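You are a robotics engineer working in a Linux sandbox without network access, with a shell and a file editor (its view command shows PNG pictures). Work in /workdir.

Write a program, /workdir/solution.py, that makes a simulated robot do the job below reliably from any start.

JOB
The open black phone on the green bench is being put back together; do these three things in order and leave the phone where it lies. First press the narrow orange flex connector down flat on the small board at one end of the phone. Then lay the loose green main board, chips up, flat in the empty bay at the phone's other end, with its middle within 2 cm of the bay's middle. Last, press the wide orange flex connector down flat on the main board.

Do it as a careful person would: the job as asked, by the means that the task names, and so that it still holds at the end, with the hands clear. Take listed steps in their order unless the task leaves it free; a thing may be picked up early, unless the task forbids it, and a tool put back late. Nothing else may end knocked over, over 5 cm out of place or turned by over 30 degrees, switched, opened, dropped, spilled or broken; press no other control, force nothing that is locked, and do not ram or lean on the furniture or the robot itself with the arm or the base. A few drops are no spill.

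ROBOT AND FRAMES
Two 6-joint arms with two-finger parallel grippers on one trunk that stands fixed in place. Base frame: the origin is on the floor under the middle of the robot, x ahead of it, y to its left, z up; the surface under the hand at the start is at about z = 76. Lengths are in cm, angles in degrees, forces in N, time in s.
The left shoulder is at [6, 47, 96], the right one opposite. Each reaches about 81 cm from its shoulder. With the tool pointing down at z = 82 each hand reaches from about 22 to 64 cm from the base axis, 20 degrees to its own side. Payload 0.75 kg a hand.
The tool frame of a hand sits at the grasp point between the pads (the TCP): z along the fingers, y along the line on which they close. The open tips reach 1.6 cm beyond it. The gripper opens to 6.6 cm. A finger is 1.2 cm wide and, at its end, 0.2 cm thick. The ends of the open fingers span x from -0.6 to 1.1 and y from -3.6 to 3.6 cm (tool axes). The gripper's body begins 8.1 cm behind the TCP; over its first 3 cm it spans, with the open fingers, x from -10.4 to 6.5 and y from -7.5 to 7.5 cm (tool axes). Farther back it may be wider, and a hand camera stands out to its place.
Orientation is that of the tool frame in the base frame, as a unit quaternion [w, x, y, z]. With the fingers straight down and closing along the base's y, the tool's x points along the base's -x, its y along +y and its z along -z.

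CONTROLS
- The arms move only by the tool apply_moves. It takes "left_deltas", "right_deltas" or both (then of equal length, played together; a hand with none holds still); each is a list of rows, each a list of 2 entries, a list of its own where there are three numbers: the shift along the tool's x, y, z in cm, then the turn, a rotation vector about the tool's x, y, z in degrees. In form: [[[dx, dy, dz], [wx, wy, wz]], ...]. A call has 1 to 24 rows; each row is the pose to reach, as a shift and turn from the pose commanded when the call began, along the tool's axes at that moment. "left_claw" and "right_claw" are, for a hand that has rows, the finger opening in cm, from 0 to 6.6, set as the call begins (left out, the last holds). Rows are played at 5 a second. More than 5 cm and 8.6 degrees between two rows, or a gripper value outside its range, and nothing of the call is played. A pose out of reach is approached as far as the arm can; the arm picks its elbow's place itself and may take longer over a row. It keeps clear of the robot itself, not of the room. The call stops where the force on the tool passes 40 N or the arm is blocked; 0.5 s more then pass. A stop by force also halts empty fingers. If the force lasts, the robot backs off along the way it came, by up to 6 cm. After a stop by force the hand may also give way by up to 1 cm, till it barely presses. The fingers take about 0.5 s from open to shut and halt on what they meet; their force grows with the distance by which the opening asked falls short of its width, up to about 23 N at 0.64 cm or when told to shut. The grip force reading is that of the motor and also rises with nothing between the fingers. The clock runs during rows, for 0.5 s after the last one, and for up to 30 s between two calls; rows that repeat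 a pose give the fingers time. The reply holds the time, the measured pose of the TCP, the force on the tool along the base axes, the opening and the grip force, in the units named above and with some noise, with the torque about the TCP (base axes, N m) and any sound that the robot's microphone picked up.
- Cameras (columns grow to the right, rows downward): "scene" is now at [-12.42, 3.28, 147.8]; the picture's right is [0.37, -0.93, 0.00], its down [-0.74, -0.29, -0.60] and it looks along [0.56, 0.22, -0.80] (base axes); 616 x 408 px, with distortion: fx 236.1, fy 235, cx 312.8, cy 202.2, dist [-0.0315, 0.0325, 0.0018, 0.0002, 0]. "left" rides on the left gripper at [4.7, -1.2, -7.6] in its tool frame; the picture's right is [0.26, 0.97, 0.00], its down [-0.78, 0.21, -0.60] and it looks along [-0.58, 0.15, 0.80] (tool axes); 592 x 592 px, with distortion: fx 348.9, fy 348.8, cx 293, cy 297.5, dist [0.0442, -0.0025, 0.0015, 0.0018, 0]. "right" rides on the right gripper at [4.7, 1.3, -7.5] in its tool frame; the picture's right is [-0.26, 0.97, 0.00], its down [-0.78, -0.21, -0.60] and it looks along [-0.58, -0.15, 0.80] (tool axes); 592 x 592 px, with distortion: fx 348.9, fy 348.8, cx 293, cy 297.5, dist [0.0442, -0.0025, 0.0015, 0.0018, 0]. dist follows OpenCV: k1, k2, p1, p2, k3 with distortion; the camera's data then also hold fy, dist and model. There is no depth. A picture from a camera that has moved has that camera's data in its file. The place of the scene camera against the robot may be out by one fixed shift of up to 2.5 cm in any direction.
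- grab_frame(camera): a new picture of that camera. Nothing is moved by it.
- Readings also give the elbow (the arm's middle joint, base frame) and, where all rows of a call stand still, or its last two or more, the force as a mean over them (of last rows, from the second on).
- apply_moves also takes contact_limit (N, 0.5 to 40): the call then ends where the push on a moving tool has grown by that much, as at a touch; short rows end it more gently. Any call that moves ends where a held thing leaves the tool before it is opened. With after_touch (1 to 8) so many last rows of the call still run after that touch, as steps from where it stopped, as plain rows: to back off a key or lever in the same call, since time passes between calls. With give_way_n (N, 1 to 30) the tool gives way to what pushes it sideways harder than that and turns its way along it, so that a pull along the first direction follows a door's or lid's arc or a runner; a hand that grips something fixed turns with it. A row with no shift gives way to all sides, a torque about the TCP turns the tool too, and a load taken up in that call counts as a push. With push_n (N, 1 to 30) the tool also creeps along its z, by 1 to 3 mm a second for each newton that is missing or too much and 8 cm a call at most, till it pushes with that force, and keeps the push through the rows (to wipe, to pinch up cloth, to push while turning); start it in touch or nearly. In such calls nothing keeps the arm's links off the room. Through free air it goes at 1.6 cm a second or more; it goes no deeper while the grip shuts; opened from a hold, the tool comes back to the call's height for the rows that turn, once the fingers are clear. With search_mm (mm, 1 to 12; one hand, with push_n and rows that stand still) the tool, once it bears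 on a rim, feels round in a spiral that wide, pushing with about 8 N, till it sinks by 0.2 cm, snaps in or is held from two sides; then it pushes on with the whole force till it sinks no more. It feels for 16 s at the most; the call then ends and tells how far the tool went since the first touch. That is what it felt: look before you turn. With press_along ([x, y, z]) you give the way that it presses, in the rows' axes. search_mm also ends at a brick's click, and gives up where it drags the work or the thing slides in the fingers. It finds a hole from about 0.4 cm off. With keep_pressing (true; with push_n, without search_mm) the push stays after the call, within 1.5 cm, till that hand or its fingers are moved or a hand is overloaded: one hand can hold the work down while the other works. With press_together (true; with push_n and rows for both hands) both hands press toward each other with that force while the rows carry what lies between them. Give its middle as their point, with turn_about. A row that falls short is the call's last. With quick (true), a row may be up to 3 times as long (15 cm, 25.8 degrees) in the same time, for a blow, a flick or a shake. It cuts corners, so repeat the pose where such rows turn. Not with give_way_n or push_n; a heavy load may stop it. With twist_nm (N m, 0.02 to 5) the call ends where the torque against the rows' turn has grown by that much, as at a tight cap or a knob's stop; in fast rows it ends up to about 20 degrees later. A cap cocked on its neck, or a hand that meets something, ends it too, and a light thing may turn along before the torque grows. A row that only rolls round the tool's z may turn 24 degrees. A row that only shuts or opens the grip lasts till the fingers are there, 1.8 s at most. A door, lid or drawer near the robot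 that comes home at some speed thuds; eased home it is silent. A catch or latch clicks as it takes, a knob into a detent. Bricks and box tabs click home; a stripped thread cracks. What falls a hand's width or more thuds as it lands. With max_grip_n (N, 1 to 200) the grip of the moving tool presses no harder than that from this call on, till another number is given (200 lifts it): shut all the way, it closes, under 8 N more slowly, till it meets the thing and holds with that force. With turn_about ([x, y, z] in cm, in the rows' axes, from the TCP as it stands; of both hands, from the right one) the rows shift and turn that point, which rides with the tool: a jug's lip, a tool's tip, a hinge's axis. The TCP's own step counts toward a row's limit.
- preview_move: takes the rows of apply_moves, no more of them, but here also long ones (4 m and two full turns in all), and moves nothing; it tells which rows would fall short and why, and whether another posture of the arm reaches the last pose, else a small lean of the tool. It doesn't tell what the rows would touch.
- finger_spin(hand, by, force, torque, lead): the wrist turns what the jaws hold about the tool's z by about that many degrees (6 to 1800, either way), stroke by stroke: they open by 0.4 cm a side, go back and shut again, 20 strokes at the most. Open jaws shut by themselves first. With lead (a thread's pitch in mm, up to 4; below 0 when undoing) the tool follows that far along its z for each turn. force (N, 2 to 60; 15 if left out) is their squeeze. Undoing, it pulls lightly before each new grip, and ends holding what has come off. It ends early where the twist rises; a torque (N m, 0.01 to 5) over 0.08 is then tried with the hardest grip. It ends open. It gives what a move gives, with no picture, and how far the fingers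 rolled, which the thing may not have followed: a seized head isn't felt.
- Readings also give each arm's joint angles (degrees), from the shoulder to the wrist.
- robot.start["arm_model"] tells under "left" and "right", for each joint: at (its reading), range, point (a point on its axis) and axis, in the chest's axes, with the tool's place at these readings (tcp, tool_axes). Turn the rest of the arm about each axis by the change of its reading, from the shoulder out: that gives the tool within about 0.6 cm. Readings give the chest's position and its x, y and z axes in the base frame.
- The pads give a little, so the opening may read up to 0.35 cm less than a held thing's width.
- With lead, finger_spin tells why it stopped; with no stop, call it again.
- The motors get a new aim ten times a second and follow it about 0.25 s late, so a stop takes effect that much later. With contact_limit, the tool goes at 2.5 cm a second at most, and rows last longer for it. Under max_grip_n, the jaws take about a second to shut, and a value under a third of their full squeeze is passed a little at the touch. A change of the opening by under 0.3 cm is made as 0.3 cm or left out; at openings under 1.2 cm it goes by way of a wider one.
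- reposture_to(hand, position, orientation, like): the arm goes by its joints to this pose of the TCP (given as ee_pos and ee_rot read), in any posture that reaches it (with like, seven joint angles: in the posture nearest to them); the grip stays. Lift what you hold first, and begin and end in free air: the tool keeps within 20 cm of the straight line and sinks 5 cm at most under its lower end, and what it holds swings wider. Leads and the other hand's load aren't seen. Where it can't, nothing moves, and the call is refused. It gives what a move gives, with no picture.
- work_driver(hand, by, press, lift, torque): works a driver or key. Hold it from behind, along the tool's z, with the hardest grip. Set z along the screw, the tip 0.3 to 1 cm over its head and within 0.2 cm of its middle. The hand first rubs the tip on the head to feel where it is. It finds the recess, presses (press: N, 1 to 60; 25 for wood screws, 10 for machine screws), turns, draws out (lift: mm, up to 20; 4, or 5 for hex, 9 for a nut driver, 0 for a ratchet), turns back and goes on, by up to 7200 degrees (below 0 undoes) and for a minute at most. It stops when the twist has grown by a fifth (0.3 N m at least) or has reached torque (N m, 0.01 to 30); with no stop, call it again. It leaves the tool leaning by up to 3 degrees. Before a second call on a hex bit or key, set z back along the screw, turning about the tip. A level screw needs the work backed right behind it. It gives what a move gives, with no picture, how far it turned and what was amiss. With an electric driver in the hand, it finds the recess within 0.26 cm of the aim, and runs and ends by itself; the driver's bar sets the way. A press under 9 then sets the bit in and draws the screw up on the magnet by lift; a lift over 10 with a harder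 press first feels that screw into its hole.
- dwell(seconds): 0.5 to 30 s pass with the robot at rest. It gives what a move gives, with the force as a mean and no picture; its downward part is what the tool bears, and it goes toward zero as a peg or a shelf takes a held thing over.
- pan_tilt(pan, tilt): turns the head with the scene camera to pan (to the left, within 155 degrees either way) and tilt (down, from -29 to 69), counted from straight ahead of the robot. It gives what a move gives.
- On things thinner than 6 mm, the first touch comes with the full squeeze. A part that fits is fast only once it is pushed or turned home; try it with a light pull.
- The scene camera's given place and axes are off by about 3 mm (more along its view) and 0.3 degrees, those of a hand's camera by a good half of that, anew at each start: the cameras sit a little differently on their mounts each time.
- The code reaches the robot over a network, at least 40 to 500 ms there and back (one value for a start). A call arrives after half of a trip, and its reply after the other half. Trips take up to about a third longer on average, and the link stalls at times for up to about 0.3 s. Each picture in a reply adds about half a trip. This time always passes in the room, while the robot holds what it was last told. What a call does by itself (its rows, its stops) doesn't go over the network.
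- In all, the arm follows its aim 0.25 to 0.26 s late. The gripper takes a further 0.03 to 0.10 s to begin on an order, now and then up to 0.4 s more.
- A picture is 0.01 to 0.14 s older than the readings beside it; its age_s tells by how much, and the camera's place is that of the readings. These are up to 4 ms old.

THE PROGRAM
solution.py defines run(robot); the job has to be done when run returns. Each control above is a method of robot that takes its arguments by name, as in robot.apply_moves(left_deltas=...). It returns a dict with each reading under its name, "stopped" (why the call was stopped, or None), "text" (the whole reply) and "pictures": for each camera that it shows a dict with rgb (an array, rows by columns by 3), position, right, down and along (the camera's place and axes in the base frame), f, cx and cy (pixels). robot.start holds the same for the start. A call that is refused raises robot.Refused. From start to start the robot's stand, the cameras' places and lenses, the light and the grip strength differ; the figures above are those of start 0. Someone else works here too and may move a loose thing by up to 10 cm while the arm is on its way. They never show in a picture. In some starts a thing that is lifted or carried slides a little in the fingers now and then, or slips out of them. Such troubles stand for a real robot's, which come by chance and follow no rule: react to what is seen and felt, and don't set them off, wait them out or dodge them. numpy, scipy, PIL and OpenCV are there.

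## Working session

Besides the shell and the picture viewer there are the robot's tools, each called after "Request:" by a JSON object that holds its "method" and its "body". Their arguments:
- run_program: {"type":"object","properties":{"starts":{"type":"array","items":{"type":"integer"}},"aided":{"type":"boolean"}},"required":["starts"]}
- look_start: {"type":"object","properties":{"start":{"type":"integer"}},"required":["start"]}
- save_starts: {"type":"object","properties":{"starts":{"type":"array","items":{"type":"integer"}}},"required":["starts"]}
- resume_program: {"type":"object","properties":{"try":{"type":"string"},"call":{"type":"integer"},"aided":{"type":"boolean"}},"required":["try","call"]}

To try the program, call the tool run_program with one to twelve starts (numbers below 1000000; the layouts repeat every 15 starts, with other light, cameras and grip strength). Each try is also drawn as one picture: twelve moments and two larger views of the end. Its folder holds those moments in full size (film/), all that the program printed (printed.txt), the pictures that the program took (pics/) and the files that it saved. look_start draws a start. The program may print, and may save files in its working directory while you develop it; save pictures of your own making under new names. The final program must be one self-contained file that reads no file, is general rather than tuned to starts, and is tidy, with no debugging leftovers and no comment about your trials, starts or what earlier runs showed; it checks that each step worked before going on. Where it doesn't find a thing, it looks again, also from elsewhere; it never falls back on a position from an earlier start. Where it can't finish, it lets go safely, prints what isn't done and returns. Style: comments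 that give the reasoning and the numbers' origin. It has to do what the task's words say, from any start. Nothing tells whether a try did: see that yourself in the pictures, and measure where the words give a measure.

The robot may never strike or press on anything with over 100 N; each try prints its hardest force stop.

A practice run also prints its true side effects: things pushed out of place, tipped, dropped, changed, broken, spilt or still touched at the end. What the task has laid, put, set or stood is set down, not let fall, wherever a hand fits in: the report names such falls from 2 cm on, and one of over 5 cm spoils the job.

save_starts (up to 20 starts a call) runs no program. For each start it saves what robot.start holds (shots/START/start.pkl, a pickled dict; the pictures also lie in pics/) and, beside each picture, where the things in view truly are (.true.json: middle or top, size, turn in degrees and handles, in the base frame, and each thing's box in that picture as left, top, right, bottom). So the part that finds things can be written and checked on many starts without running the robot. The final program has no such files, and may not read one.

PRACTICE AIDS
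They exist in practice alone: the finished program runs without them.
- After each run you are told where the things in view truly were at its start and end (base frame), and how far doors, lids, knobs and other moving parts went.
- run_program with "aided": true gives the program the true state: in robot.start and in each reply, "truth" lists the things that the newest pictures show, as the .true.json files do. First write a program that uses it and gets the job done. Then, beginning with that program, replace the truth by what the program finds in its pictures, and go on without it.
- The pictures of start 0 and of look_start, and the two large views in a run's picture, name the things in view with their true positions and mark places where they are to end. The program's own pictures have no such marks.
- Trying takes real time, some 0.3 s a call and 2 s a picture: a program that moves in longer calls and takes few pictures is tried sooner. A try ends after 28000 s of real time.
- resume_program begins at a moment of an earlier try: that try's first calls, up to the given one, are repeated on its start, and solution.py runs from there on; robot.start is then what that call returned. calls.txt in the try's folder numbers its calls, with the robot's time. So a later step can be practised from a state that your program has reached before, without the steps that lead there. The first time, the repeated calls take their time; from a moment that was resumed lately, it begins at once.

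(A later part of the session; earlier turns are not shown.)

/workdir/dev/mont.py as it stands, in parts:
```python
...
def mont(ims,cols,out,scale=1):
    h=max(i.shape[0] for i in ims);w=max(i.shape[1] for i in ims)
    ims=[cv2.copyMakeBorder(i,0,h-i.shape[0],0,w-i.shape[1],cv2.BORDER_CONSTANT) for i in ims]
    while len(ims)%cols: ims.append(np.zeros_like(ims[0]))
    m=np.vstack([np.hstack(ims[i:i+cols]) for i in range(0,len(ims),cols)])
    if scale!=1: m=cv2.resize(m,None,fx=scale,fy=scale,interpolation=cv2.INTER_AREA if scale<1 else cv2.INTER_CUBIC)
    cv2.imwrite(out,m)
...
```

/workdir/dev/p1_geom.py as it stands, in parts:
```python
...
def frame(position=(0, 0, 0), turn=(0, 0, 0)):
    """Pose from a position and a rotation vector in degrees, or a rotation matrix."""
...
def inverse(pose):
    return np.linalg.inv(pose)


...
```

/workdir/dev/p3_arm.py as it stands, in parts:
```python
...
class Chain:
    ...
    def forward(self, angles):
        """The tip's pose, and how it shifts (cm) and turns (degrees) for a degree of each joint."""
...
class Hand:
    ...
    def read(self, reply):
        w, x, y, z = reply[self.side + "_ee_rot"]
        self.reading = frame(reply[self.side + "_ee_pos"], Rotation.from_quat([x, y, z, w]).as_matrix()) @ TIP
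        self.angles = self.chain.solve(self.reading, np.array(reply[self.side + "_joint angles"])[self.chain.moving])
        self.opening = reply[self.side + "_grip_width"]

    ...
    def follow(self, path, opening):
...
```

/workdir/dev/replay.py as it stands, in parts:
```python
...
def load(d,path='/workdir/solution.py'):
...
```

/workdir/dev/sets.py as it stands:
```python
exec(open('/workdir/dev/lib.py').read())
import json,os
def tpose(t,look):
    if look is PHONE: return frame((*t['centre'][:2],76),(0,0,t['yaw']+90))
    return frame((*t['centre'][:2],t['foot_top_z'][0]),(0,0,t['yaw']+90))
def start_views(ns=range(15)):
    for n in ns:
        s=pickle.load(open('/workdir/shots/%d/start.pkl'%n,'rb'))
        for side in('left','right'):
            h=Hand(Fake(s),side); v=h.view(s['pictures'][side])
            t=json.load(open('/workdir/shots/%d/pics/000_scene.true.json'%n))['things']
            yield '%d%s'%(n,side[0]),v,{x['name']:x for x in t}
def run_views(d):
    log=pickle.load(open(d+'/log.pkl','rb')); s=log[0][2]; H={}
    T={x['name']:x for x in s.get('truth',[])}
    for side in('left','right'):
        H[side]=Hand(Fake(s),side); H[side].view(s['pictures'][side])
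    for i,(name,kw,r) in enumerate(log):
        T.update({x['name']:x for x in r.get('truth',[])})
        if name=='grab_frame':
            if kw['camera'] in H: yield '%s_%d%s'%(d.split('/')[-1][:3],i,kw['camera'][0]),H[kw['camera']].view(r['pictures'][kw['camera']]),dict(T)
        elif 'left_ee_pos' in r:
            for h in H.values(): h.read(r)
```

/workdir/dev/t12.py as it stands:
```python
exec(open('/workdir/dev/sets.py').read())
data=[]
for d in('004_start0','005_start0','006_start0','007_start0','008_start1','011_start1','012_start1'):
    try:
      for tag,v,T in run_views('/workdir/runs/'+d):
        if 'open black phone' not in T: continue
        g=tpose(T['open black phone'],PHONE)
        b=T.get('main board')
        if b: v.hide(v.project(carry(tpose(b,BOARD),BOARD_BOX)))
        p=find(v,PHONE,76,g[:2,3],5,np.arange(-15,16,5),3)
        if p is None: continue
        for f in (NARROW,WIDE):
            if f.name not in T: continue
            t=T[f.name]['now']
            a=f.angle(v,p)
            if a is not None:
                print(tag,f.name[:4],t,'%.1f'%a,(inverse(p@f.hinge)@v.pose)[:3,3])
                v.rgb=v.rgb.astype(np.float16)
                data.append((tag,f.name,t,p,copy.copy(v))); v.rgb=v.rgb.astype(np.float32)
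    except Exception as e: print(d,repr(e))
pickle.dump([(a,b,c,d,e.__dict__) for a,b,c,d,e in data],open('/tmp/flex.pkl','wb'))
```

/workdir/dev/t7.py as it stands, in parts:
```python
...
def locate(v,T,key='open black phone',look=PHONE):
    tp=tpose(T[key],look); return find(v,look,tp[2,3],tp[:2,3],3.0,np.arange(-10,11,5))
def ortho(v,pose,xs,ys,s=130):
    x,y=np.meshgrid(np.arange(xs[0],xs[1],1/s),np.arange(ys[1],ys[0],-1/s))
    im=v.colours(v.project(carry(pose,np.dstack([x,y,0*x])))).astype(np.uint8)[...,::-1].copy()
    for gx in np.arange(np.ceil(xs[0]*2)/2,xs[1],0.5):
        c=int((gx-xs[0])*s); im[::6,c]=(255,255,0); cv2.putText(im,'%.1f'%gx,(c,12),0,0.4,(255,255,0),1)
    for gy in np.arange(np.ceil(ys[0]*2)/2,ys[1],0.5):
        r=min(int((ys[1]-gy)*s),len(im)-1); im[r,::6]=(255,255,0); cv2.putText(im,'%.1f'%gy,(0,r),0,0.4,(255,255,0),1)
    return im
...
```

```bash
cd /workdir; cut -c1-200 runs/014_start1/printed.txt | head -48
```

```text
5 17s seek phone [43.74 -2.69 75.66] [-0. 0. -2.38] skew [-1.84 2.49 -0.01] | b 42.0,14.0,77.4 y0 t0 n22 p 43.0,-2.0,76.4 y0 t0 w24
5 17s == press_flex | b 42.0,14.0,77.4 y0 t0 n22 p 43.0,-2.0,76.4 y0 t0 w24
7 20s look miss [0.09 0.2 -0.14 -0.06 0.12 -0.11] | b 42.0,14.0,77.4 y0 t0 n22 p 43.0,-2.0,76.4 y0 t0 w24
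9 22s look miss [-0.04 0.02 -0.1 -0.06 0.12 -0.14] | b 42.0,14.0,77.4 y0 t0 n22 p 43.0,-2.0,76.4 y0 t0 w24
11 25s look miss [0.07 -0.05 0.01 0.17 0.12 0.03] | b 42.0,14.0,77.4 y0 t0 n22 p 43.0,-2.0,76.4 y0 t0 w24
14 29s look tip [1. -6.59 0.77] | b 42.0,14.0,77.4 y0 t0 n1 p 43.0,-2.0,76.4 y0 t0 w24
17 34s look tip [2.97 -6.75 4.26] | b 42.0,14.0,77.4 y0 t0 n1 p 43.0,-2.0,76.4 y0 t0 w24
17 34s ANGLE narr 9.6 | b 42.0,14.0,77.4 y0 t0 n1 p 43.0,-2.0,76.4 y0 t0 w24
21 45s seek phone [43.14 -1.84 75.89] [0. -0. 4.14] skew [0.46 -0.77 -0.01] | b 42.0,14.0,77.4 y0 t0 n1 p 43.0,-2.0,76.4 y0 t0 w24
23 50s seek main board [41.86 13.95 77.2 ] [0.34 0.18 3.81] skew [0.46 -0.77 -0.01] | b 42.0,14.0,77.4 y0 t0 n1 p 43.0,-2.0,76.4 y0 t0 w24
23 50s == pick_board | b 42.0,14.0,77.4 y0 t0 n1 p 43.0,-2.0,76.4 y0 t0 w24
25 52s look tipB [-2.44 -0.24 3.64] | b 42.0,14.0,77.4 y0 t0 n1 p 43.0,-2.0,76.4 y0 t0 w24
27 55s look miss [0.27 -0.1 0.04 0.02 0.25 0.23] | b 42.0,14.0,77.4 y0 t0 n1 p 43.0,-2.0,76.4 y0 t0 w24
29 57s look tipB [-2.66 0.02 0.13] | b 42.2,13.9,77.4 y0 t0 n1 p 43.0,-2.0,76.4 y0 t0 w24
31 59s look tipB [-2.63 -0.01 0.15] | b 42.2,13.8,77.4 y0 t0 n1 p 43.0,-2.0,76.4 y0 t0 w24
33 61s look tipB [-2.62 -0.03 0.13] | b 42.4,13.7,77.4 y0 t0 n1 p 43.0,-2.0,76.4 y0 t0 w24
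35 63s look held 4.40 [0.26 -0.03 0.01] [0.07 1.15 0.3 ] | b 42.6,13.6,77.5 y0 t1 n1 p 43.0,-2.0,76.4 y0 t0 w24
37 65s look held 4.40 [0.26 -0.03 0.01] [0.06 1.12 0.28] | b 42.4,13.8,77.8 y0 t1 n1 p 43.0,-2.0,76.4 y0 t0 w24
37 65s == slide_in | b 42.4,13.8,77.8 y0 t1 n1 p 43.0,-2.0,76.4 y0 t0 w24
39 68s look tip [-3.07 7.58 1.92] edge [-0.31 5.33 1.52] [9.35 0.46 0.06] | b 42.8,5.5,78.0 y0 t10 n1 p 43.0,-2.0,76.4 y0 t0 w24
41 70s look miss [-0.02 -0.13 0.5 -0.32 -0.05 -0.12] edge [0.04 4.94 0.73] [9.31 0.28 0.1 ] | b 43.1,5.1,77.2 y0 t11 n1 p 43.0,-2.0,76.4 y0 t0 w24
43 72s look miss [-0.05 -0.12 0.43 -0.23 -0.03 -0.11] edge [0.06 4.92 0.81] [9.25 0.31 0.09] | b 43.1,5.1,77.3 y0 t10 n1 p 43.0,-2.0,76.4 y0 t0 w24
45 74s look miss [-0.03 -0.12 0.3 -0.16 -0.24 -0.18] edge [0.05 4.93 0.93] [9.2 0.48 0.15] | b 43.1,5.1,77.4 y0 t11 n1 p 43.0,-2.0,76.4 y0 t0 w24
47 76s look miss [-0.09 -0.05 0.3 -0.1 0.32 -0.02] edge [0.1 4.85 0.97] [9.13 -0.12 0.02] | b 43.2,5.0,77.4 y0 t10 n1 p 43.0,-2.0,76.4 y0 t0 w24
54 80s look miss [-0.03 0.01 0.11 -0.4 0.5 0.05] edge [0.03 4.79 1.16] [9.41 -0.33 -0.02] | b 43.1,5.0,77.7 y0 t11 n1 p 43.0,-1.9,76.4 y0 t0 w24
56 82s look miss [0.01 -0.01 0.16 -0.29 0.16 0.12] edge [-0.01 4.7 0.49] [9.33 0.03 -0.12] | b 43.0,4.9,77.0 y0 t11 n1 p 43.0,-2.0,76.4 y0 t0 w24
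64 87s look miss [0. 0.04 0.05 -0.26 0.05 0.02] edge [-0. 4.66 0.6 ] [9.29 0.14 -0.03] | b 43.0,4.9,77.1 y0 t11 n1 p 42.9,-1.9,76.4 y0 t0 w24
66 90s look miss [-0.05 -0.31 0.11 -1.23 0.51 0.11] edge [0.08 3.91 0.52] [10.23 -0.42 -0.08] | b 43.2,3.9,77.1 y0 t10 n1 p 43.0,-2.2,76.4 y0 t0 w24
68 92s look miss [0.04 0.02 0.12 0.85 -0.53 -0.13] edge [-0.03 3.59 0.54] [8.29 0.73 0.08] | b 43.1,3.6,77.0 y0 t9 n1 p 43.0,-2.2,76.4 y0 t0 w24
73 95s look miss [0.02 -0.08 -0.16 0.85 0.04 0.07] edge [-0.02 3.43 0.88] [8.31 0.09 -0.07] | b 43.2,3.3,77.4 y0 t9 n1 p 43.1,-2.4,76.4 y0 t0 w49
79 99s look miss [0.01 -0.08 0.09 -0.73 0.33 0.15] edge [-0. 3.43 0.59] [9.86 -0.31 -0.13] | b 43.2,3.2,77.1 y0 t9 n2 p 43.1,-2.4,76.4 y0 t0 w59
81 100s look tip [-2.68 6.34 1.1 ] edge [0.01 3.66 0.42] [5.7 -0.44 -0.99] | b 43.2,2.9,76.8 y0 t7 n2 p 43.2,-3.0,76.4 y1 t0 w59
84 105s look tip [-1.9 4.46 3.71] edge [-0. 3.63 0.37] [5.18 -0.26 -1.04] | b 43.2,2.9,76.8 y0 t7 n2 p 43.2,-3.0,76.4 y1 t0 w59
84 105s SEATED False z [-0.06 0.34 -0.04 0.37] | b 43.2,2.9,76.8 y0 t7 n2 p 43.2,-3.0,76.4 y1 t0 w59
84 105s == nudge | b 43.2,2.9,76.8 y0 t7 n2 p 43.2,-3.0,76.4 y1 t0 w59
86 107s look miss [0.25 0.02 -0.05 0.26 0.18 0.04] | b 43.2,2.9,76.8 y0 t7 n2 p 43.2,-3.0,76.4 y1 t0 w59
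88 109s look miss [0.09 -0.11 0.01 0.04 -0.06 -0.09] | b 43.2,2.9,76.8 y0 t7 n2 p 43.2,-3.0,76.4 y1 t0 w59
92 117s look tip [-1.7 4.48 3.77] edge [-0. 3.63 0.37] [5.2 -0.37 -0.94] | b 43.2,2.8,76.8 y0 t7 n2 p 43.2,-3.1,76.4 y1 t0 w59
92 117s SEATED False z [-0.07 0.34 -0.03 0.38] | b 43.2,2.8,76.8 y0 t7 n2 p 43.2,-3.1,76.4 y1 t0 w59
92 117s == nudge | b 43.2,2.8,76.8 y0 t7 n2 p 43.2,-3.1,76.4 y1 t0 w59
94 119s look miss [0.22 0. 0.1 0.03 0.17 -0.02] | b 43.2,2.8,76.8 y0 t7 n2 p 43.2,-3.1,76.4 y1 t0 w59
96 121s look miss [0.09 -0.08 -0.07 -0.08 0.05 -0.17] | b 43.2,2.8,76.8 y0 t7 n2 p 43.2,-3.1,76.4 y1 t0 w59
101 124s look miss [-0.06 0.09 0.02 0.48 0.31 -0.13] | b 43.2,2.8,76.8 y0 t7 n2 p 43.2,-3.1,76.4 y1 t0 w59
105 131s look tip [-1.75 4.49 3.9 ] edge [0. 3.61 0.36] [5.12 -0.13 -0.81] | b 43.2,2.7,76.8 y1 t7 n2 p 43.2,-3.2,76.4 y1 t0 w59
105 131s SEATED False z [-0.07 0.33 -0.06 0.35] | b 43.2,2.7,76.8 y1 t7 n2 p 43.2,-3.2,76.4 y1 t0 w59
105 131s == nudge | b 43.2,2.7,76.8 y1 t7 n2 p 43.2,-3.2,76.4 y1 t0 w59
107 133s look miss [0.2 -0.15 0.18 0.14 0.18 -0.06] | b 43.2,2.7,76.8 y1 t7 n2 p 43.2,-3.2,76.4 y1 t0 w59
109 135s look miss [0.12 0.01 -0.08 0.04 -0.06 -0.11] | b 43.2,2.7,76.8 y1 t7 n2 p 43.2,-3.2,76.4 y1 t0 w59
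```

```bash
cd /workdir; cut -c1-200 runs/014_start1/printed.txt | sed -n 49,78p; ls runs/014_start1/pics | grep png | tr '\n' ' '
```

```text
121 144s look miss [-0.04 -0.04 -0.06 -0.19 -0.07 0.36] | b 43.2,2.7,76.8 y1 t7 n2 p 43.2,-3.2,76.4 y1 t0 w59
126 147s look miss [0.01 0.01 0.02 0.04 0.06 -0.17] | b 43.2,2.7,76.8 y1 t7 n2 p 43.2,-3.2,76.4 y1 t0 w59
Attempt 1 to lay the main board in its bay failed: the main board doesn't lie flat in its bay.
128 152s == let_go | b 43.2,2.6,76.8 y1 t7 n2 p 43.2,-3.3,76.4 y2 t0 w59
131 158s seek phone [43.38 -3.08 75.85] [-0. 0. 5.64] skew [0.41 -0.76 -0.01] | b 43.2,2.6,76.8 y1 t7 n2 p 43.2,-3.3,76.4 y2 t0 w59
133 160s seek main board [42.94 2.59 76.45] [5.13 -0.09 4.95] skew [0.41 -0.76 -0.01] | b 43.2,2.6,76.8 y1 t7 n2 p 43.2,-3.3,76.4 y2 t0 w59
135 163s look tip [-2.07 4.85 3.72] edge [0.01 3.61 0.35] [5.2 -0.05 -0.75] | b 43.2,2.6,76.8 y1 t7 n2 p 43.2,-3.3,76.4 y2 t0 w59
135 163s SEATED False z [-0.07 0.34 -0.07 0.34] | b 43.2,2.6,76.8 y1 t7 n2 p 43.2,-3.3,76.4 y2 t0 w59
135 163s == nudge | b 43.2,2.6,76.8 y1 t7 n2 p 43.2,-3.3,76.4 y2 t0 w59
137 165s look miss [0.4 -0.07 0.06 0.11 -0.05 -0.23] | b 43.2,2.6,76.8 y1 t7 n2 p 43.2,-3.3,76.4 y2 t0 w59
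139 166s look miss [0.21 -0.05 -0.1 -0.12 -0.06 -0.2 ] | b 43.2,2.6,76.8 y1 t7 n2 p 43.2,-3.3,76.4 y2 t0 w59
141 169s look miss [0.13 -0.09 0.05 0.01 -0.28 -0.32] | b 43.2,2.6,76.8 y1 t7 n2 p 43.2,-3.3,76.4 y2 t0 w59
145 176s look tip [-1.85 4.62 3.73] edge [0.04 3.55 0.46] [3.65 -0.32 -0.31] | b 43.2,2.4,76.8 y1 t5 n2 p 43.2,-3.5,76.4 y2 t0 w59
145 176s SEATED False z [0.03 0.31 0.06 0.35] | b 43.2,2.4,76.8 y1 t5 n2 p 43.2,-3.5,76.4 y2 t0 w59
145 176s == nudge | b 43.2,2.4,76.8 y1 t5 n2 p 43.2,-3.5,76.4 y2 t0 w59
147 178s look miss [0.3 0.01 0.08 0.11 -0.05 0.14] | b 43.2,2.4,76.8 y1 t5 n2 p 43.2,-3.5,76.4 y2 t0 w59
149 180s look miss [0.08 -0.11 0. -0.13 0.05 0.1 ] | b 43.2,2.4,76.8 y1 t5 n2 p 43.2,-3.5,76.4 y2 t0 w59
153 188s look tip [-1.74 4.8 4.04] edge [0.04 3.54 0.47] [3.64 -0.23 -0.33] | b 43.2,2.1,76.8 y1 t5 n2 p 43.2,-3.7,76.4 y2 t0 w59
153 188s SEATED False z [0.04 0.32 0.06 0.35] | b 43.2,2.1,76.8 y1 t5 n2 p 43.2,-3.7,76.4 y2 t0 w59
153 188s == nudge | b 43.2,2.1,76.8 y1 t5 n2 p 43.2,-3.7,76.4 y2 t0 w59
155 190s look miss [0.32 -0.18 0. -0.01 0.06 -0.19] | b 43.2,2.1,76.8 y1 t5 n2 p 43.2,-3.7,76.4 y2 t0 w59
157 192s look miss [0.04 0.03 -0.03 -0. -0.05 -0.26] | b 43.2,2.1,76.8 y1 t5 n2 p 43.2,-3.7,76.4 y2 t0 w59
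Attempt 2 to lay the main board in its bay failed: the main board doesn't lie flat in its bay.
159 197s == let_go | b 43.1,1.9,76.7 y1 t0 n2 p 43.3,-3.7,76.4 y2 t0 w59
162 202s seek phone [43.47 -3.44 75.84] [-0. 0. 5.65] skew [0.3 -0.74 -0.01] | b 43.1,1.9,76.7 y1 t0 n2 p 43.3,-3.7,76.4 y2 t0 w59
164 205s seek main board [42.96 1.89 76.29] [-0.57 -0.8 5.18] skew [0.3 -0.74 -0.01] | b 43.1,1.9,76.7 y1 t0 n2 p 43.3,-3.7,76.4 y2 t0 w59
166 208s look tip [-1.95 4.66 4.12] edge [-0.1 3.27 0.45] [-0.49 -0.39 -0.46] | b 43.1,1.9,76.7 y1 t0 n2 p 43.3,-3.7,76.4 y2 t0 w59
166 208s SEATED True z [0. -0.04 0.05 0.01] | b 43.1,1.9,76.7 y1 t0 n2 p 43.3,-3.7,76.4 y2 t0 w59
168 210s seek phone [43.44 -3.41 75.84] [0. -0. 5.71] skew [0.31 -0.76 -0.01] | b 43.1,1.9,76.7 y1 t0 n2 p 43.3,-3.7,76.4 y2 t0 w59
168 210s == press_flex | b 43.1,1.9,76.7 y1 t0 n2 p 43.3,-3.7,76.4 y2 t0 w59
000_left.png 000_right.png 000_scene.png 007_right.png 009_right.png 012_right.png 014_right.png 018_right.png 021_right.png 027_left.png 029_left.png 032_left.png 034_left.png 036_left.png 039_left.png 041_left.png 043_left.png 046_left.png 048_left.png 051_left.png 053_left.png 055_left.png 058_left.png 065_left.png 068_left.png 077_left.png 079_left.png 081_left.png 087_left.png 094_left.png 096_left.png 100_left.png 102_left.png 105_left.png 110_left.png 112_left.png 114_left.png 120_left.png 125_left.png 127_left.png 129_left.png 142_left.png 148_left.png 154_left.png 156_left.png 158_left.png 161_left.png 163_left.png 165_left.png 170_left.png 172_left.png 174_left.png 179_left.png 181_left.png 183_left.png 189_left.png 191_left.png 194_left.png 196_left.png 198_left.png 200_left.png 202_left.png 205_left.png 207_left.png 
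```

```bash
cd /workdir; rm -f v/a.png; python3 - <<'E'
import cv2,sys
sys.path.append('dev'); from mont import mont
ims=[]
for n in ('051','065','077','081','094','096'):
    i=cv2.imread('runs/014_start1/pics/%s_left.png'%n)[0:330,170:500]; i=cv2.resize(i,None,fx=1.9,fy=1.9,interpolation=cv2.INTER_CUBIC); cv2.putText(i,n,(5,20),0,0.7,(0,255,255),2); ims.append(i)
mont(ims,3,'v/a.png')
E
cat > dev/t13.py <<'E'
exec(open('/workdir/dev/t7.py').read().split("if __name__")[0])
ims=[]
for d,ids in(('014_start1',(21,)),('013_start3',(4,))):
    for name,v,T in run_views('/workdir/runs/'+d):
        if int(name[4:-1]) in ids:
            p=locate(v,T); print(name,(inverse(p)@v.pose)[:3,3])
            ims.append(ortho(v,p@frame((0,0,0.4)),(-4.1,4.1),(2.5,8.6),110))
mont(ims,2,'/workdir/v/b.png')
E
sed -i 's/v.hide(\(.*\))$/v=v.without(\1)/' dev/t12.py; python3 dev/t13.py
```

```text
014_21l [ 2.02  4.6  18.22]
013_4r [ 4.93  0.57 19.01]
```

View /workdir/v/a.png

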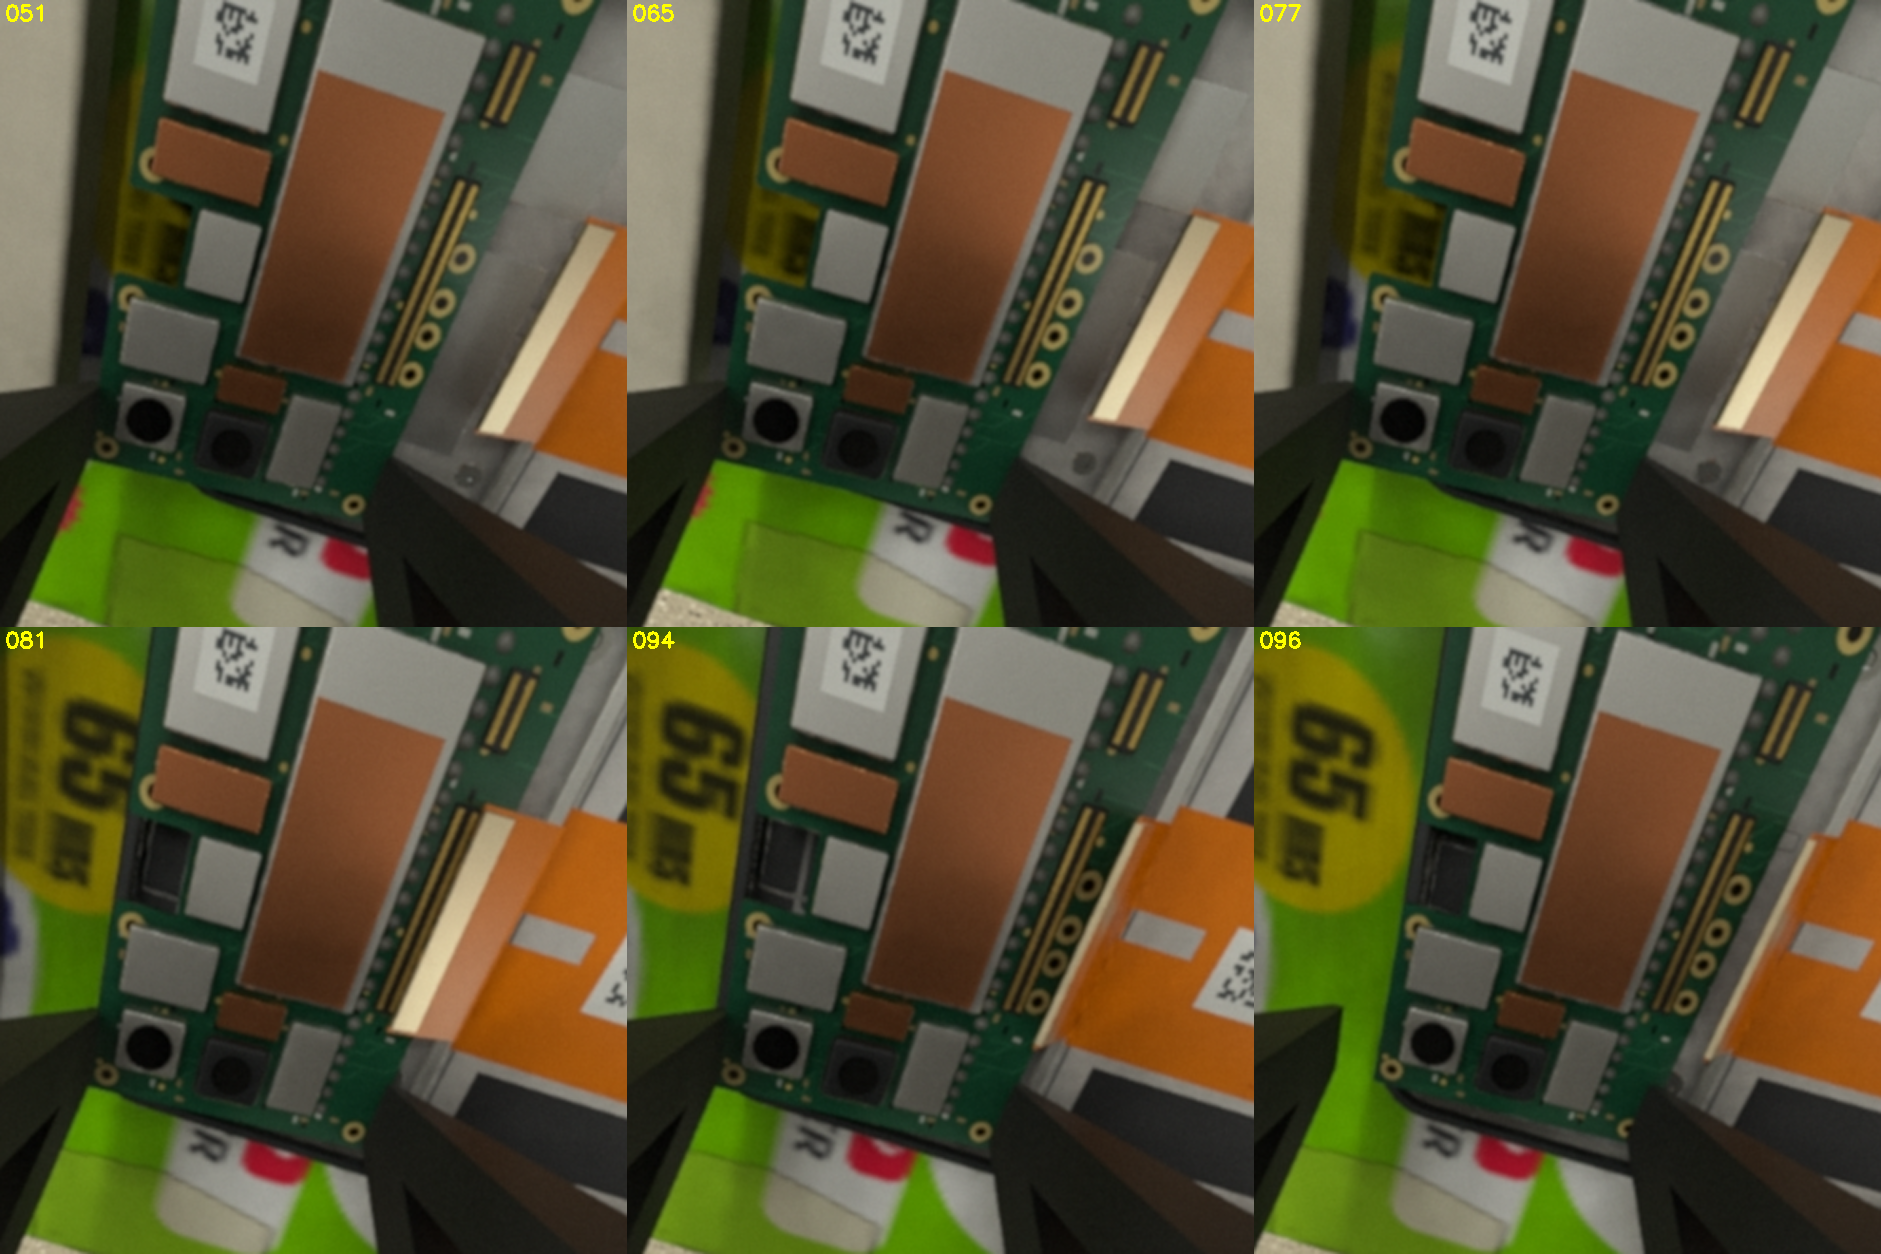

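View /workdir/v/b.png

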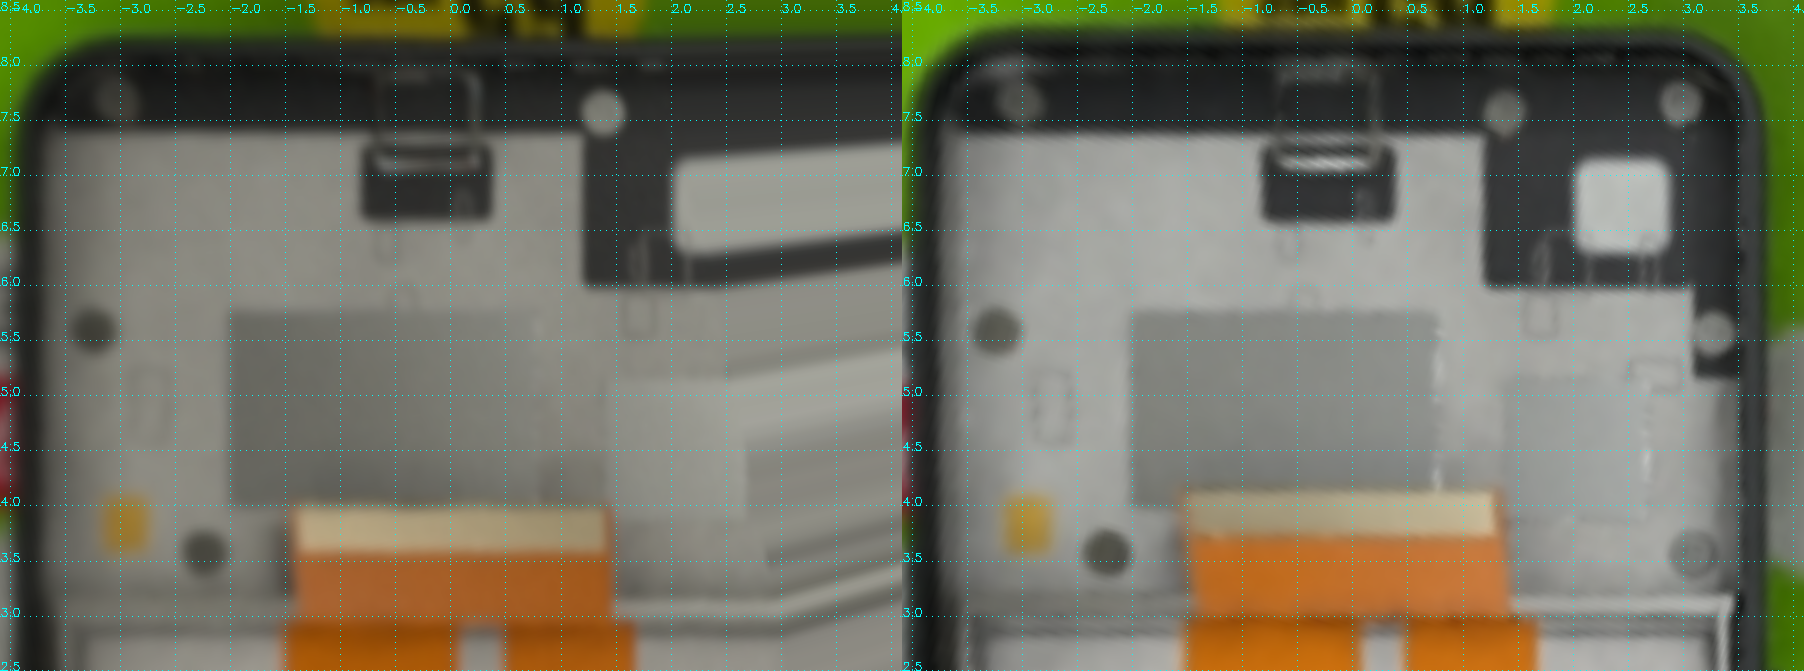

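```bash
cd /workdir; cat > dev/r3.py <<'E'
import sys; sys.path.append('/workdir/dev'); from replay import *
import numpy as np
g,r,log=load(sys.argv[1])
g['_say']=lambda *a:None
H=g['Hand']; follow=H.follow
def f2(self,path,opening,*a,**k):
    sag,play=self.sag.copy(),self.play.copy(); follow(self,path,opening,*a,**k)
    d=path[-1]-path[0]; s=path[-1]-self.angles
    J=self.chain.forward(self.angles)[1]
    print('%3d'%r.i,self.side[0],'d',np.clip(d,-9,9),'short',s,'sag',sag[1:3],'play',play[1:3],'xyz',J[:3]@s, self.opening)
H.follow=f2
np.set_printoptions(formatter={'float':lambda x:'%4.1f'%x},linewidth=250)
try: g['_run'](r)
except EOFError: pass
E
python3 dev/r3.py runs/014_start1 | head -48
```

```text
  2 l d [-4.3 -9.0  9.0 -0.1 -7.5 -9.0] short [ 0.1  0.9 -0.2  0.1  0.1 -0.1] sag [-0.6  0.1] play [ 1.1  0.5] xyz [ 0.0 -0.1 -0.4] 6.6
  4 r d [ 4.8  9.0 -9.0 -0.1  1.2 -9.0] short [-0.1 -0.5  0.6  0.0 -0.6  0.0] sag [-0.6  0.1] play [ 1.1  0.5] xyz [ 0.1 -0.0  0.1] 6.6
  6 r d [-4.9  0.3  9.0  0.7 -9.0 -2.6] short [ 0.1  0.3 -0.1  0.0 -0.1  0.0] sag [-0.8  0.5] play [ 1.1  0.4] xyz [-0.1  0.1 -0.2] 0.0
  8 r d [ 0.1  2.0 -0.7  0.1 -1.2  0.1] short [ 0.0  0.2 -0.2  0.0  0.1 -0.0] sag [-0.7  0.4] play [ 1.1  0.4] xyz [-0.0  0.0 -0.1] 0.0
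 10 r d [-1.3 -3.0  6.1 -0.0 -3.0 -1.1] short [-0.1 -0.2  0.3  0.2 -0.2 -0.1] sag [-0.7  0.4] play [ 1.1  0.4] xyz [-0.0 -0.1  0.0] 0.0
 12 r d [-0.2  0.7  0.1  0.2 -0.9 -0.3] short [-0.0  0.2 -0.1  0.1  0.1 -0.1] sag [-0.7  0.5] play [ 1.2  0.4] xyz [-0.0 -0.0 -0.2] 0.0
 15 r d [ 0.0 -2.7 -0.9 -0.0  3.6  0.0] short [ 0.0  0.2 -0.3  0.1  0.2  0.1] sag [-0.7  0.5] play [ 1.2  0.4] xyz [-0.0  0.1 -0.0] 0.0
 16 r d [-1.4  3.9 -8.0  0.1  4.7 -1.3] short [ 0.1  0.5 -0.5 -0.0  0.2  0.2] sag [-0.7  0.4] play [ 1.1  0.5] xyz [ 0.0  0.1 -0.3] 6.6
 19 r d [-5.1 -9.0  9.0 -0.5  0.1 -7.5] short [ 0.2  1.1 -0.5 -0.1  0.4  0.0] sag [-0.6  0.3] play [ 1.2  0.5] xyz [ 0.0  0.2 -0.4] 6.6
 20 l d [ 9.0  9.0 -9.0  0.1  9.0  9.0] short [ 0.2 -0.2  0.0  0.2 -0.4 -0.1] sag [-0.2  0.1] play [ 1.0  0.4] xyz [-0.1 -0.3  0.2] 6.6
 22 l d [-9.0 -9.0  9.0 -0.8 -9.0 -9.0] short [-0.1 -0.7  0.6  0.1 -0.1 -0.1] sag [-0.2  0.1] play [ 1.0  0.4] xyz [-0.1  0.1  0.3] 6.6
 24 l d [ 2.3  1.6  5.7 -0.1 -7.0  6.3] short [-0.1 -0.1  0.3  0.2 -0.4 -0.1] sag [-0.4  0.2] play [ 1.1  0.5] xyz [-0.0  0.1 -0.0] 5.49
 26 l d [-0.5  2.0  2.8  1.0 -6.1 -1.0] short [-0.2  0.3 -0.5  0.2  0.0 -0.1] sag [-0.4  0.3] play [ 1.1  0.5] xyz [ 0.2 -0.1  0.0] 5.49
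 28 l d [-0.2  1.5 -0.8  0.2 -0.5 -0.1] short [-0.2  0.3 -0.1  0.1  0.0 -0.4] sag [-0.4  0.2] play [ 1.1  0.5] xyz [ 0.0  0.1 -0.2] 5.49
 30 l d [-0.2  0.7 -0.5  0.3  0.0 -0.4] short [-0.1  0.5 -0.1 -0.0 -0.1 -0.1] sag [-0.3  0.1] play [ 1.2  0.5] xyz [ 0.0  0.1 -0.3] 5.52
 32 l d [-0.1  1.0 -0.6 -0.1  0.1  0.0] short [-0.1  0.6  0.0  0.0 -0.2 -0.2] sag [-0.3  0.1] play [ 1.2  0.5] xyz [-0.1  0.1 -0.5] 5.52
 36 l d [ 0.0 -0.9 -0.2  0.0  1.1 -0.0] short [-0.0 -0.5 -0.2  0.1 -0.1  0.0] sag [-0.1  0.1] play [ 1.2  0.5] xyz [ 0.2 -0.2  0.5] 4.4
 38 l d [ 8.6  9.0 -9.0 -6.4  9.0  9.0] short [-0.0 -0.7  0.6  0.2 -0.5  0.2] sag [-0.2  0.1] play [ 1.3  0.5] xyz [-0.0 -0.1  0.3] 4.4
 40 l d [ 0.0  1.5 -2.4 -0.0  0.5 -0.1] short [ 0.0 -0.7  0.2  0.1  0.0 -0.1] sag [-0.4  0.3] play [ 1.2  0.4] xyz [ 0.0 -0.1  0.5] 4.4
 42 l d [ 0.0 -0.5 -0.0  0.1  0.2 -0.2] short [ 0.1 -0.5  0.1  0.1  0.1 -0.1] sag [-0.6  0.4] play [ 1.1  0.4] xyz [-0.0 -0.1  0.4] 4.4
 44 l d [ 0.1 -0.4 -0.0  0.1  0.2 -0.1] short [ 0.1 -0.3  0.0  0.0  0.0 -0.0] sag [-0.6  0.4] play [ 1.1  0.4] xyz [-0.0 -0.1  0.3] 4.4
 46 l d [ 0.1 -0.3  0.1 -0.1  0.0 -0.0] short [ 0.1 -0.5  0.3  0.2  0.1 -0.3] sag [-0.6  0.4] play [ 1.1  0.4] xyz [-0.1 -0.0  0.3] 4.4
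 55 l d [-0.2  0.5 -0.2  0.6 -0.4 -0.3] short [-0.1 -0.2 -0.0  0.1  0.1 -0.0] sag [-0.6  0.4] play [ 1.1  0.4] xyz [ 0.0 -0.0  0.2] 4.4
 65 l d [ 0.5  2.4 -4.9  0.3  2.4  0.1] short [ 0.1 -0.3  0.4  0.1 -0.4  0.1] sag [-0.6  0.4] play [ 1.1  0.4] xyz [-0.1 -0.1  0.1] 4.4
 67 l d [-0.2 -0.3  0.1  1.1 -0.6 -0.3] short [-0.0 -0.3  0.3  0.1 -0.1  0.0] sag [-0.7  0.5] play [ 1.1  0.3] xyz [ 0.0  0.0  0.2] 4.4
 82 l d [ 0.0 -2.3 -1.3  0.0  3.6 -0.4] short [ 0.0 -0.9  0.9  0.1 -0.6  0.1] sag [-0.7  0.5] play [ 1.1  0.3] xyz [-0.0 -0.1  0.4] 4.8
 83 l d [-1.7 -3.0  4.6  5.5 -9.0 -0.9] short [-0.2 -0.5  0.4  0.2 -0.1 -0.2] sag [-0.9  0.7] play [ 1.2  0.3] xyz [ 0.1  0.0  0.3] 6.6
 85 l d [-3.2 -7.5  9.0  0.2 -9.0 -3.1] short [-0.0  0.1 -0.1 -0.0  0.3 -0.0] sag [-1.0  0.7] play [ 1.2  0.4] xyz [-0.0  0.1 -0.1] 0.0
 87 l d [-0.2  2.0 -0.7 -0.0 -1.0 -0.1] short [ 0.1  0.3 -0.5 -0.1  0.3  0.1] sag [-0.9  0.7] play [ 1.2  0.3] xyz [ 0.1 -0.1  0.0] 0.0
 89 l d [ 0.5  1.7 -3.4 -0.1  1.7  0.4] short [ 0.1  0.1 -0.0  0.0 -0.2 -0.1] sag [-0.9  0.6] play [ 1.3  0.4] xyz [-0.0 -0.1 -0.1] 0.0
 90 l d [-0.0 -2.6 -1.0  0.0  3.6 -0.1] short [ 0.0 -0.1 -0.0  0.1  0.1  0.0] sag [-0.8  0.6] play [ 1.3  0.4] xyz [-0.0 -0.1  0.2] 0.0
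 91 l d [ 2.9  6.8 -9.0  0.1  6.3  2.5] short [-0.1 -0.5  0.6  0.1 -0.3  0.1] sag [-0.9  0.6] play [ 1.3  0.4] xyz [ 0.0  0.1  0.2] 6.6
 93 l d [-2.9 -7.9  9.0  0.0 -9.0 -2.4] short [ 0.0 -0.2  0.2  0.1  0.2  0.0] sag [-1.0  0.7] play [ 1.2  0.4] xyz [-0.1  0.1  0.1] 0.0
 95 l d [-0.2  1.7 -0.5  0.1 -1.1 -0.3] short [-0.1  0.3 -0.5  0.1  0.1 -0.3] sag [-1.1  0.8] play [ 1.3  0.4] xyz [ 0.1 -0.1 -0.1] 0.0
102 l d [ 0.5  1.6 -3.3 -0.1  2.2  0.3] short [ 0.1  0.3 -0.6 -0.1  0.1  0.0] sag [-1.0  0.8] play [ 1.3  0.4] xyz [ 0.0 -0.2 -0.0] 0.0
103 l d [-0.0 -2.6 -1.0  0.0  3.6 -0.1] short [ 0.0 -0.0 -0.1  0.0  0.2  0.0] sag [-0.9  0.6] play [ 1.3  0.4] xyz [-0.1  0.0  0.0] 0.0
104 l d [ 2.9  7.2 -9.0 -0.0  6.9  2.6] short [-0.0 -0.4  0.5 -0.0 -0.4 -0.0] sag [-0.9  0.6] play [ 1.3  0.5] xyz [ 0.0  0.0  0.1] 6.6
106 l d [-2.9 -7.8  9.0 -0.1 -9.0 -2.6] short [ 0.2  0.1 -0.6  0.1  0.7  0.1] sag [-1.0  0.7] play [ 1.3  0.4] xyz [-0.1 -0.2  0.2] 0.0
108 l d [-0.1  1.9 -1.1  0.0 -0.6 -0.1] short [-0.1  0.3 -0.3 -0.1  0.0 -0.1] sag [-1.0  0.6] play [ 1.3  0.3] xyz [ 0.1  0.0 -0.1] 0.0
127 l d [ 0.4  1.4 -2.8  0.0  1.5  0.2] short [ 0.1  0.2 -0.2 -0.0 -0.2 -0.1] sag [-0.9  0.5] play [ 1.3  0.4] xyz [ 0.0 -0.2 -0.1] 0.0
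128 l d [-0.0 -2.6 -1.0  0.0  3.6 -0.1] short [ 0.0  0.1 -0.0 -0.0  0.2  0.2] sag [-0.9  0.4] play [ 1.3  0.4] xyz [-0.1  0.0 -0.1] 0.0
Attempt 1 to lay the main board in its bay failed: the main board doesn't lie flat in its bay.
129 l d [ 0.0 -2.2 -1.8  0.0  4.0 -0.1] short [-0.0 -0.1  0.2  0.1 -0.2 -0.2] sag [-0.8  0.4] play [ 1.3  0.4] xyz [ 0.0  0.0  0.0] 0.0
130 l d [ 4.2  3.7 -9.0  0.0  7.0 -1.5] short [ 0.1 -0.2  0.5 -0.1 -0.5  0.2] sag [-0.9  0.5] play [ 1.3  0.4] xyz [-0.0 -0.0 -0.0] 6.57
132 l d [-2.7 -0.4  0.7 -0.1 -0.7 -2.6] short [-0.0 -0.3  0.9  0.1 -0.5 -0.0] sag [-0.9  0.6] play [ 1.3  0.3] xyz [-0.1  0.1 -0.2] 6.57
134 l d [ 1.7  4.7  1.1  0.0 -5.6  7.4] short [ 0.1 -0.0 -0.4  0.0 -0.1 -0.1] sag [-0.9  0.8] play [ 1.3  0.4] xyz [ 0.0 -0.3  0.2] 6.57
136 l d [-3.0 -6.8  9.0 -0.0 -9.0 -3.0] short [-0.1  0.3 -0.6 -0.1  0.4 -0.2] sag [-0.9  0.7] play [ 1.3  0.4] xyz [ 0.2 -0.0  0.0] 0.0
138 l d [-0.2  0.7 -1.5 -0.1  0.8 -0.4] short [-0.1  0.3 -0.4  0.0 -0.0 -0.4] sag [-0.9  0.5] play [ 1.3  0.3] xyz [ 0.2 -0.0 -0.1] 0.0Exception ignored on flushing sys.stdout:
BrokenPipeError: [Errno 32] Broken pipe
```

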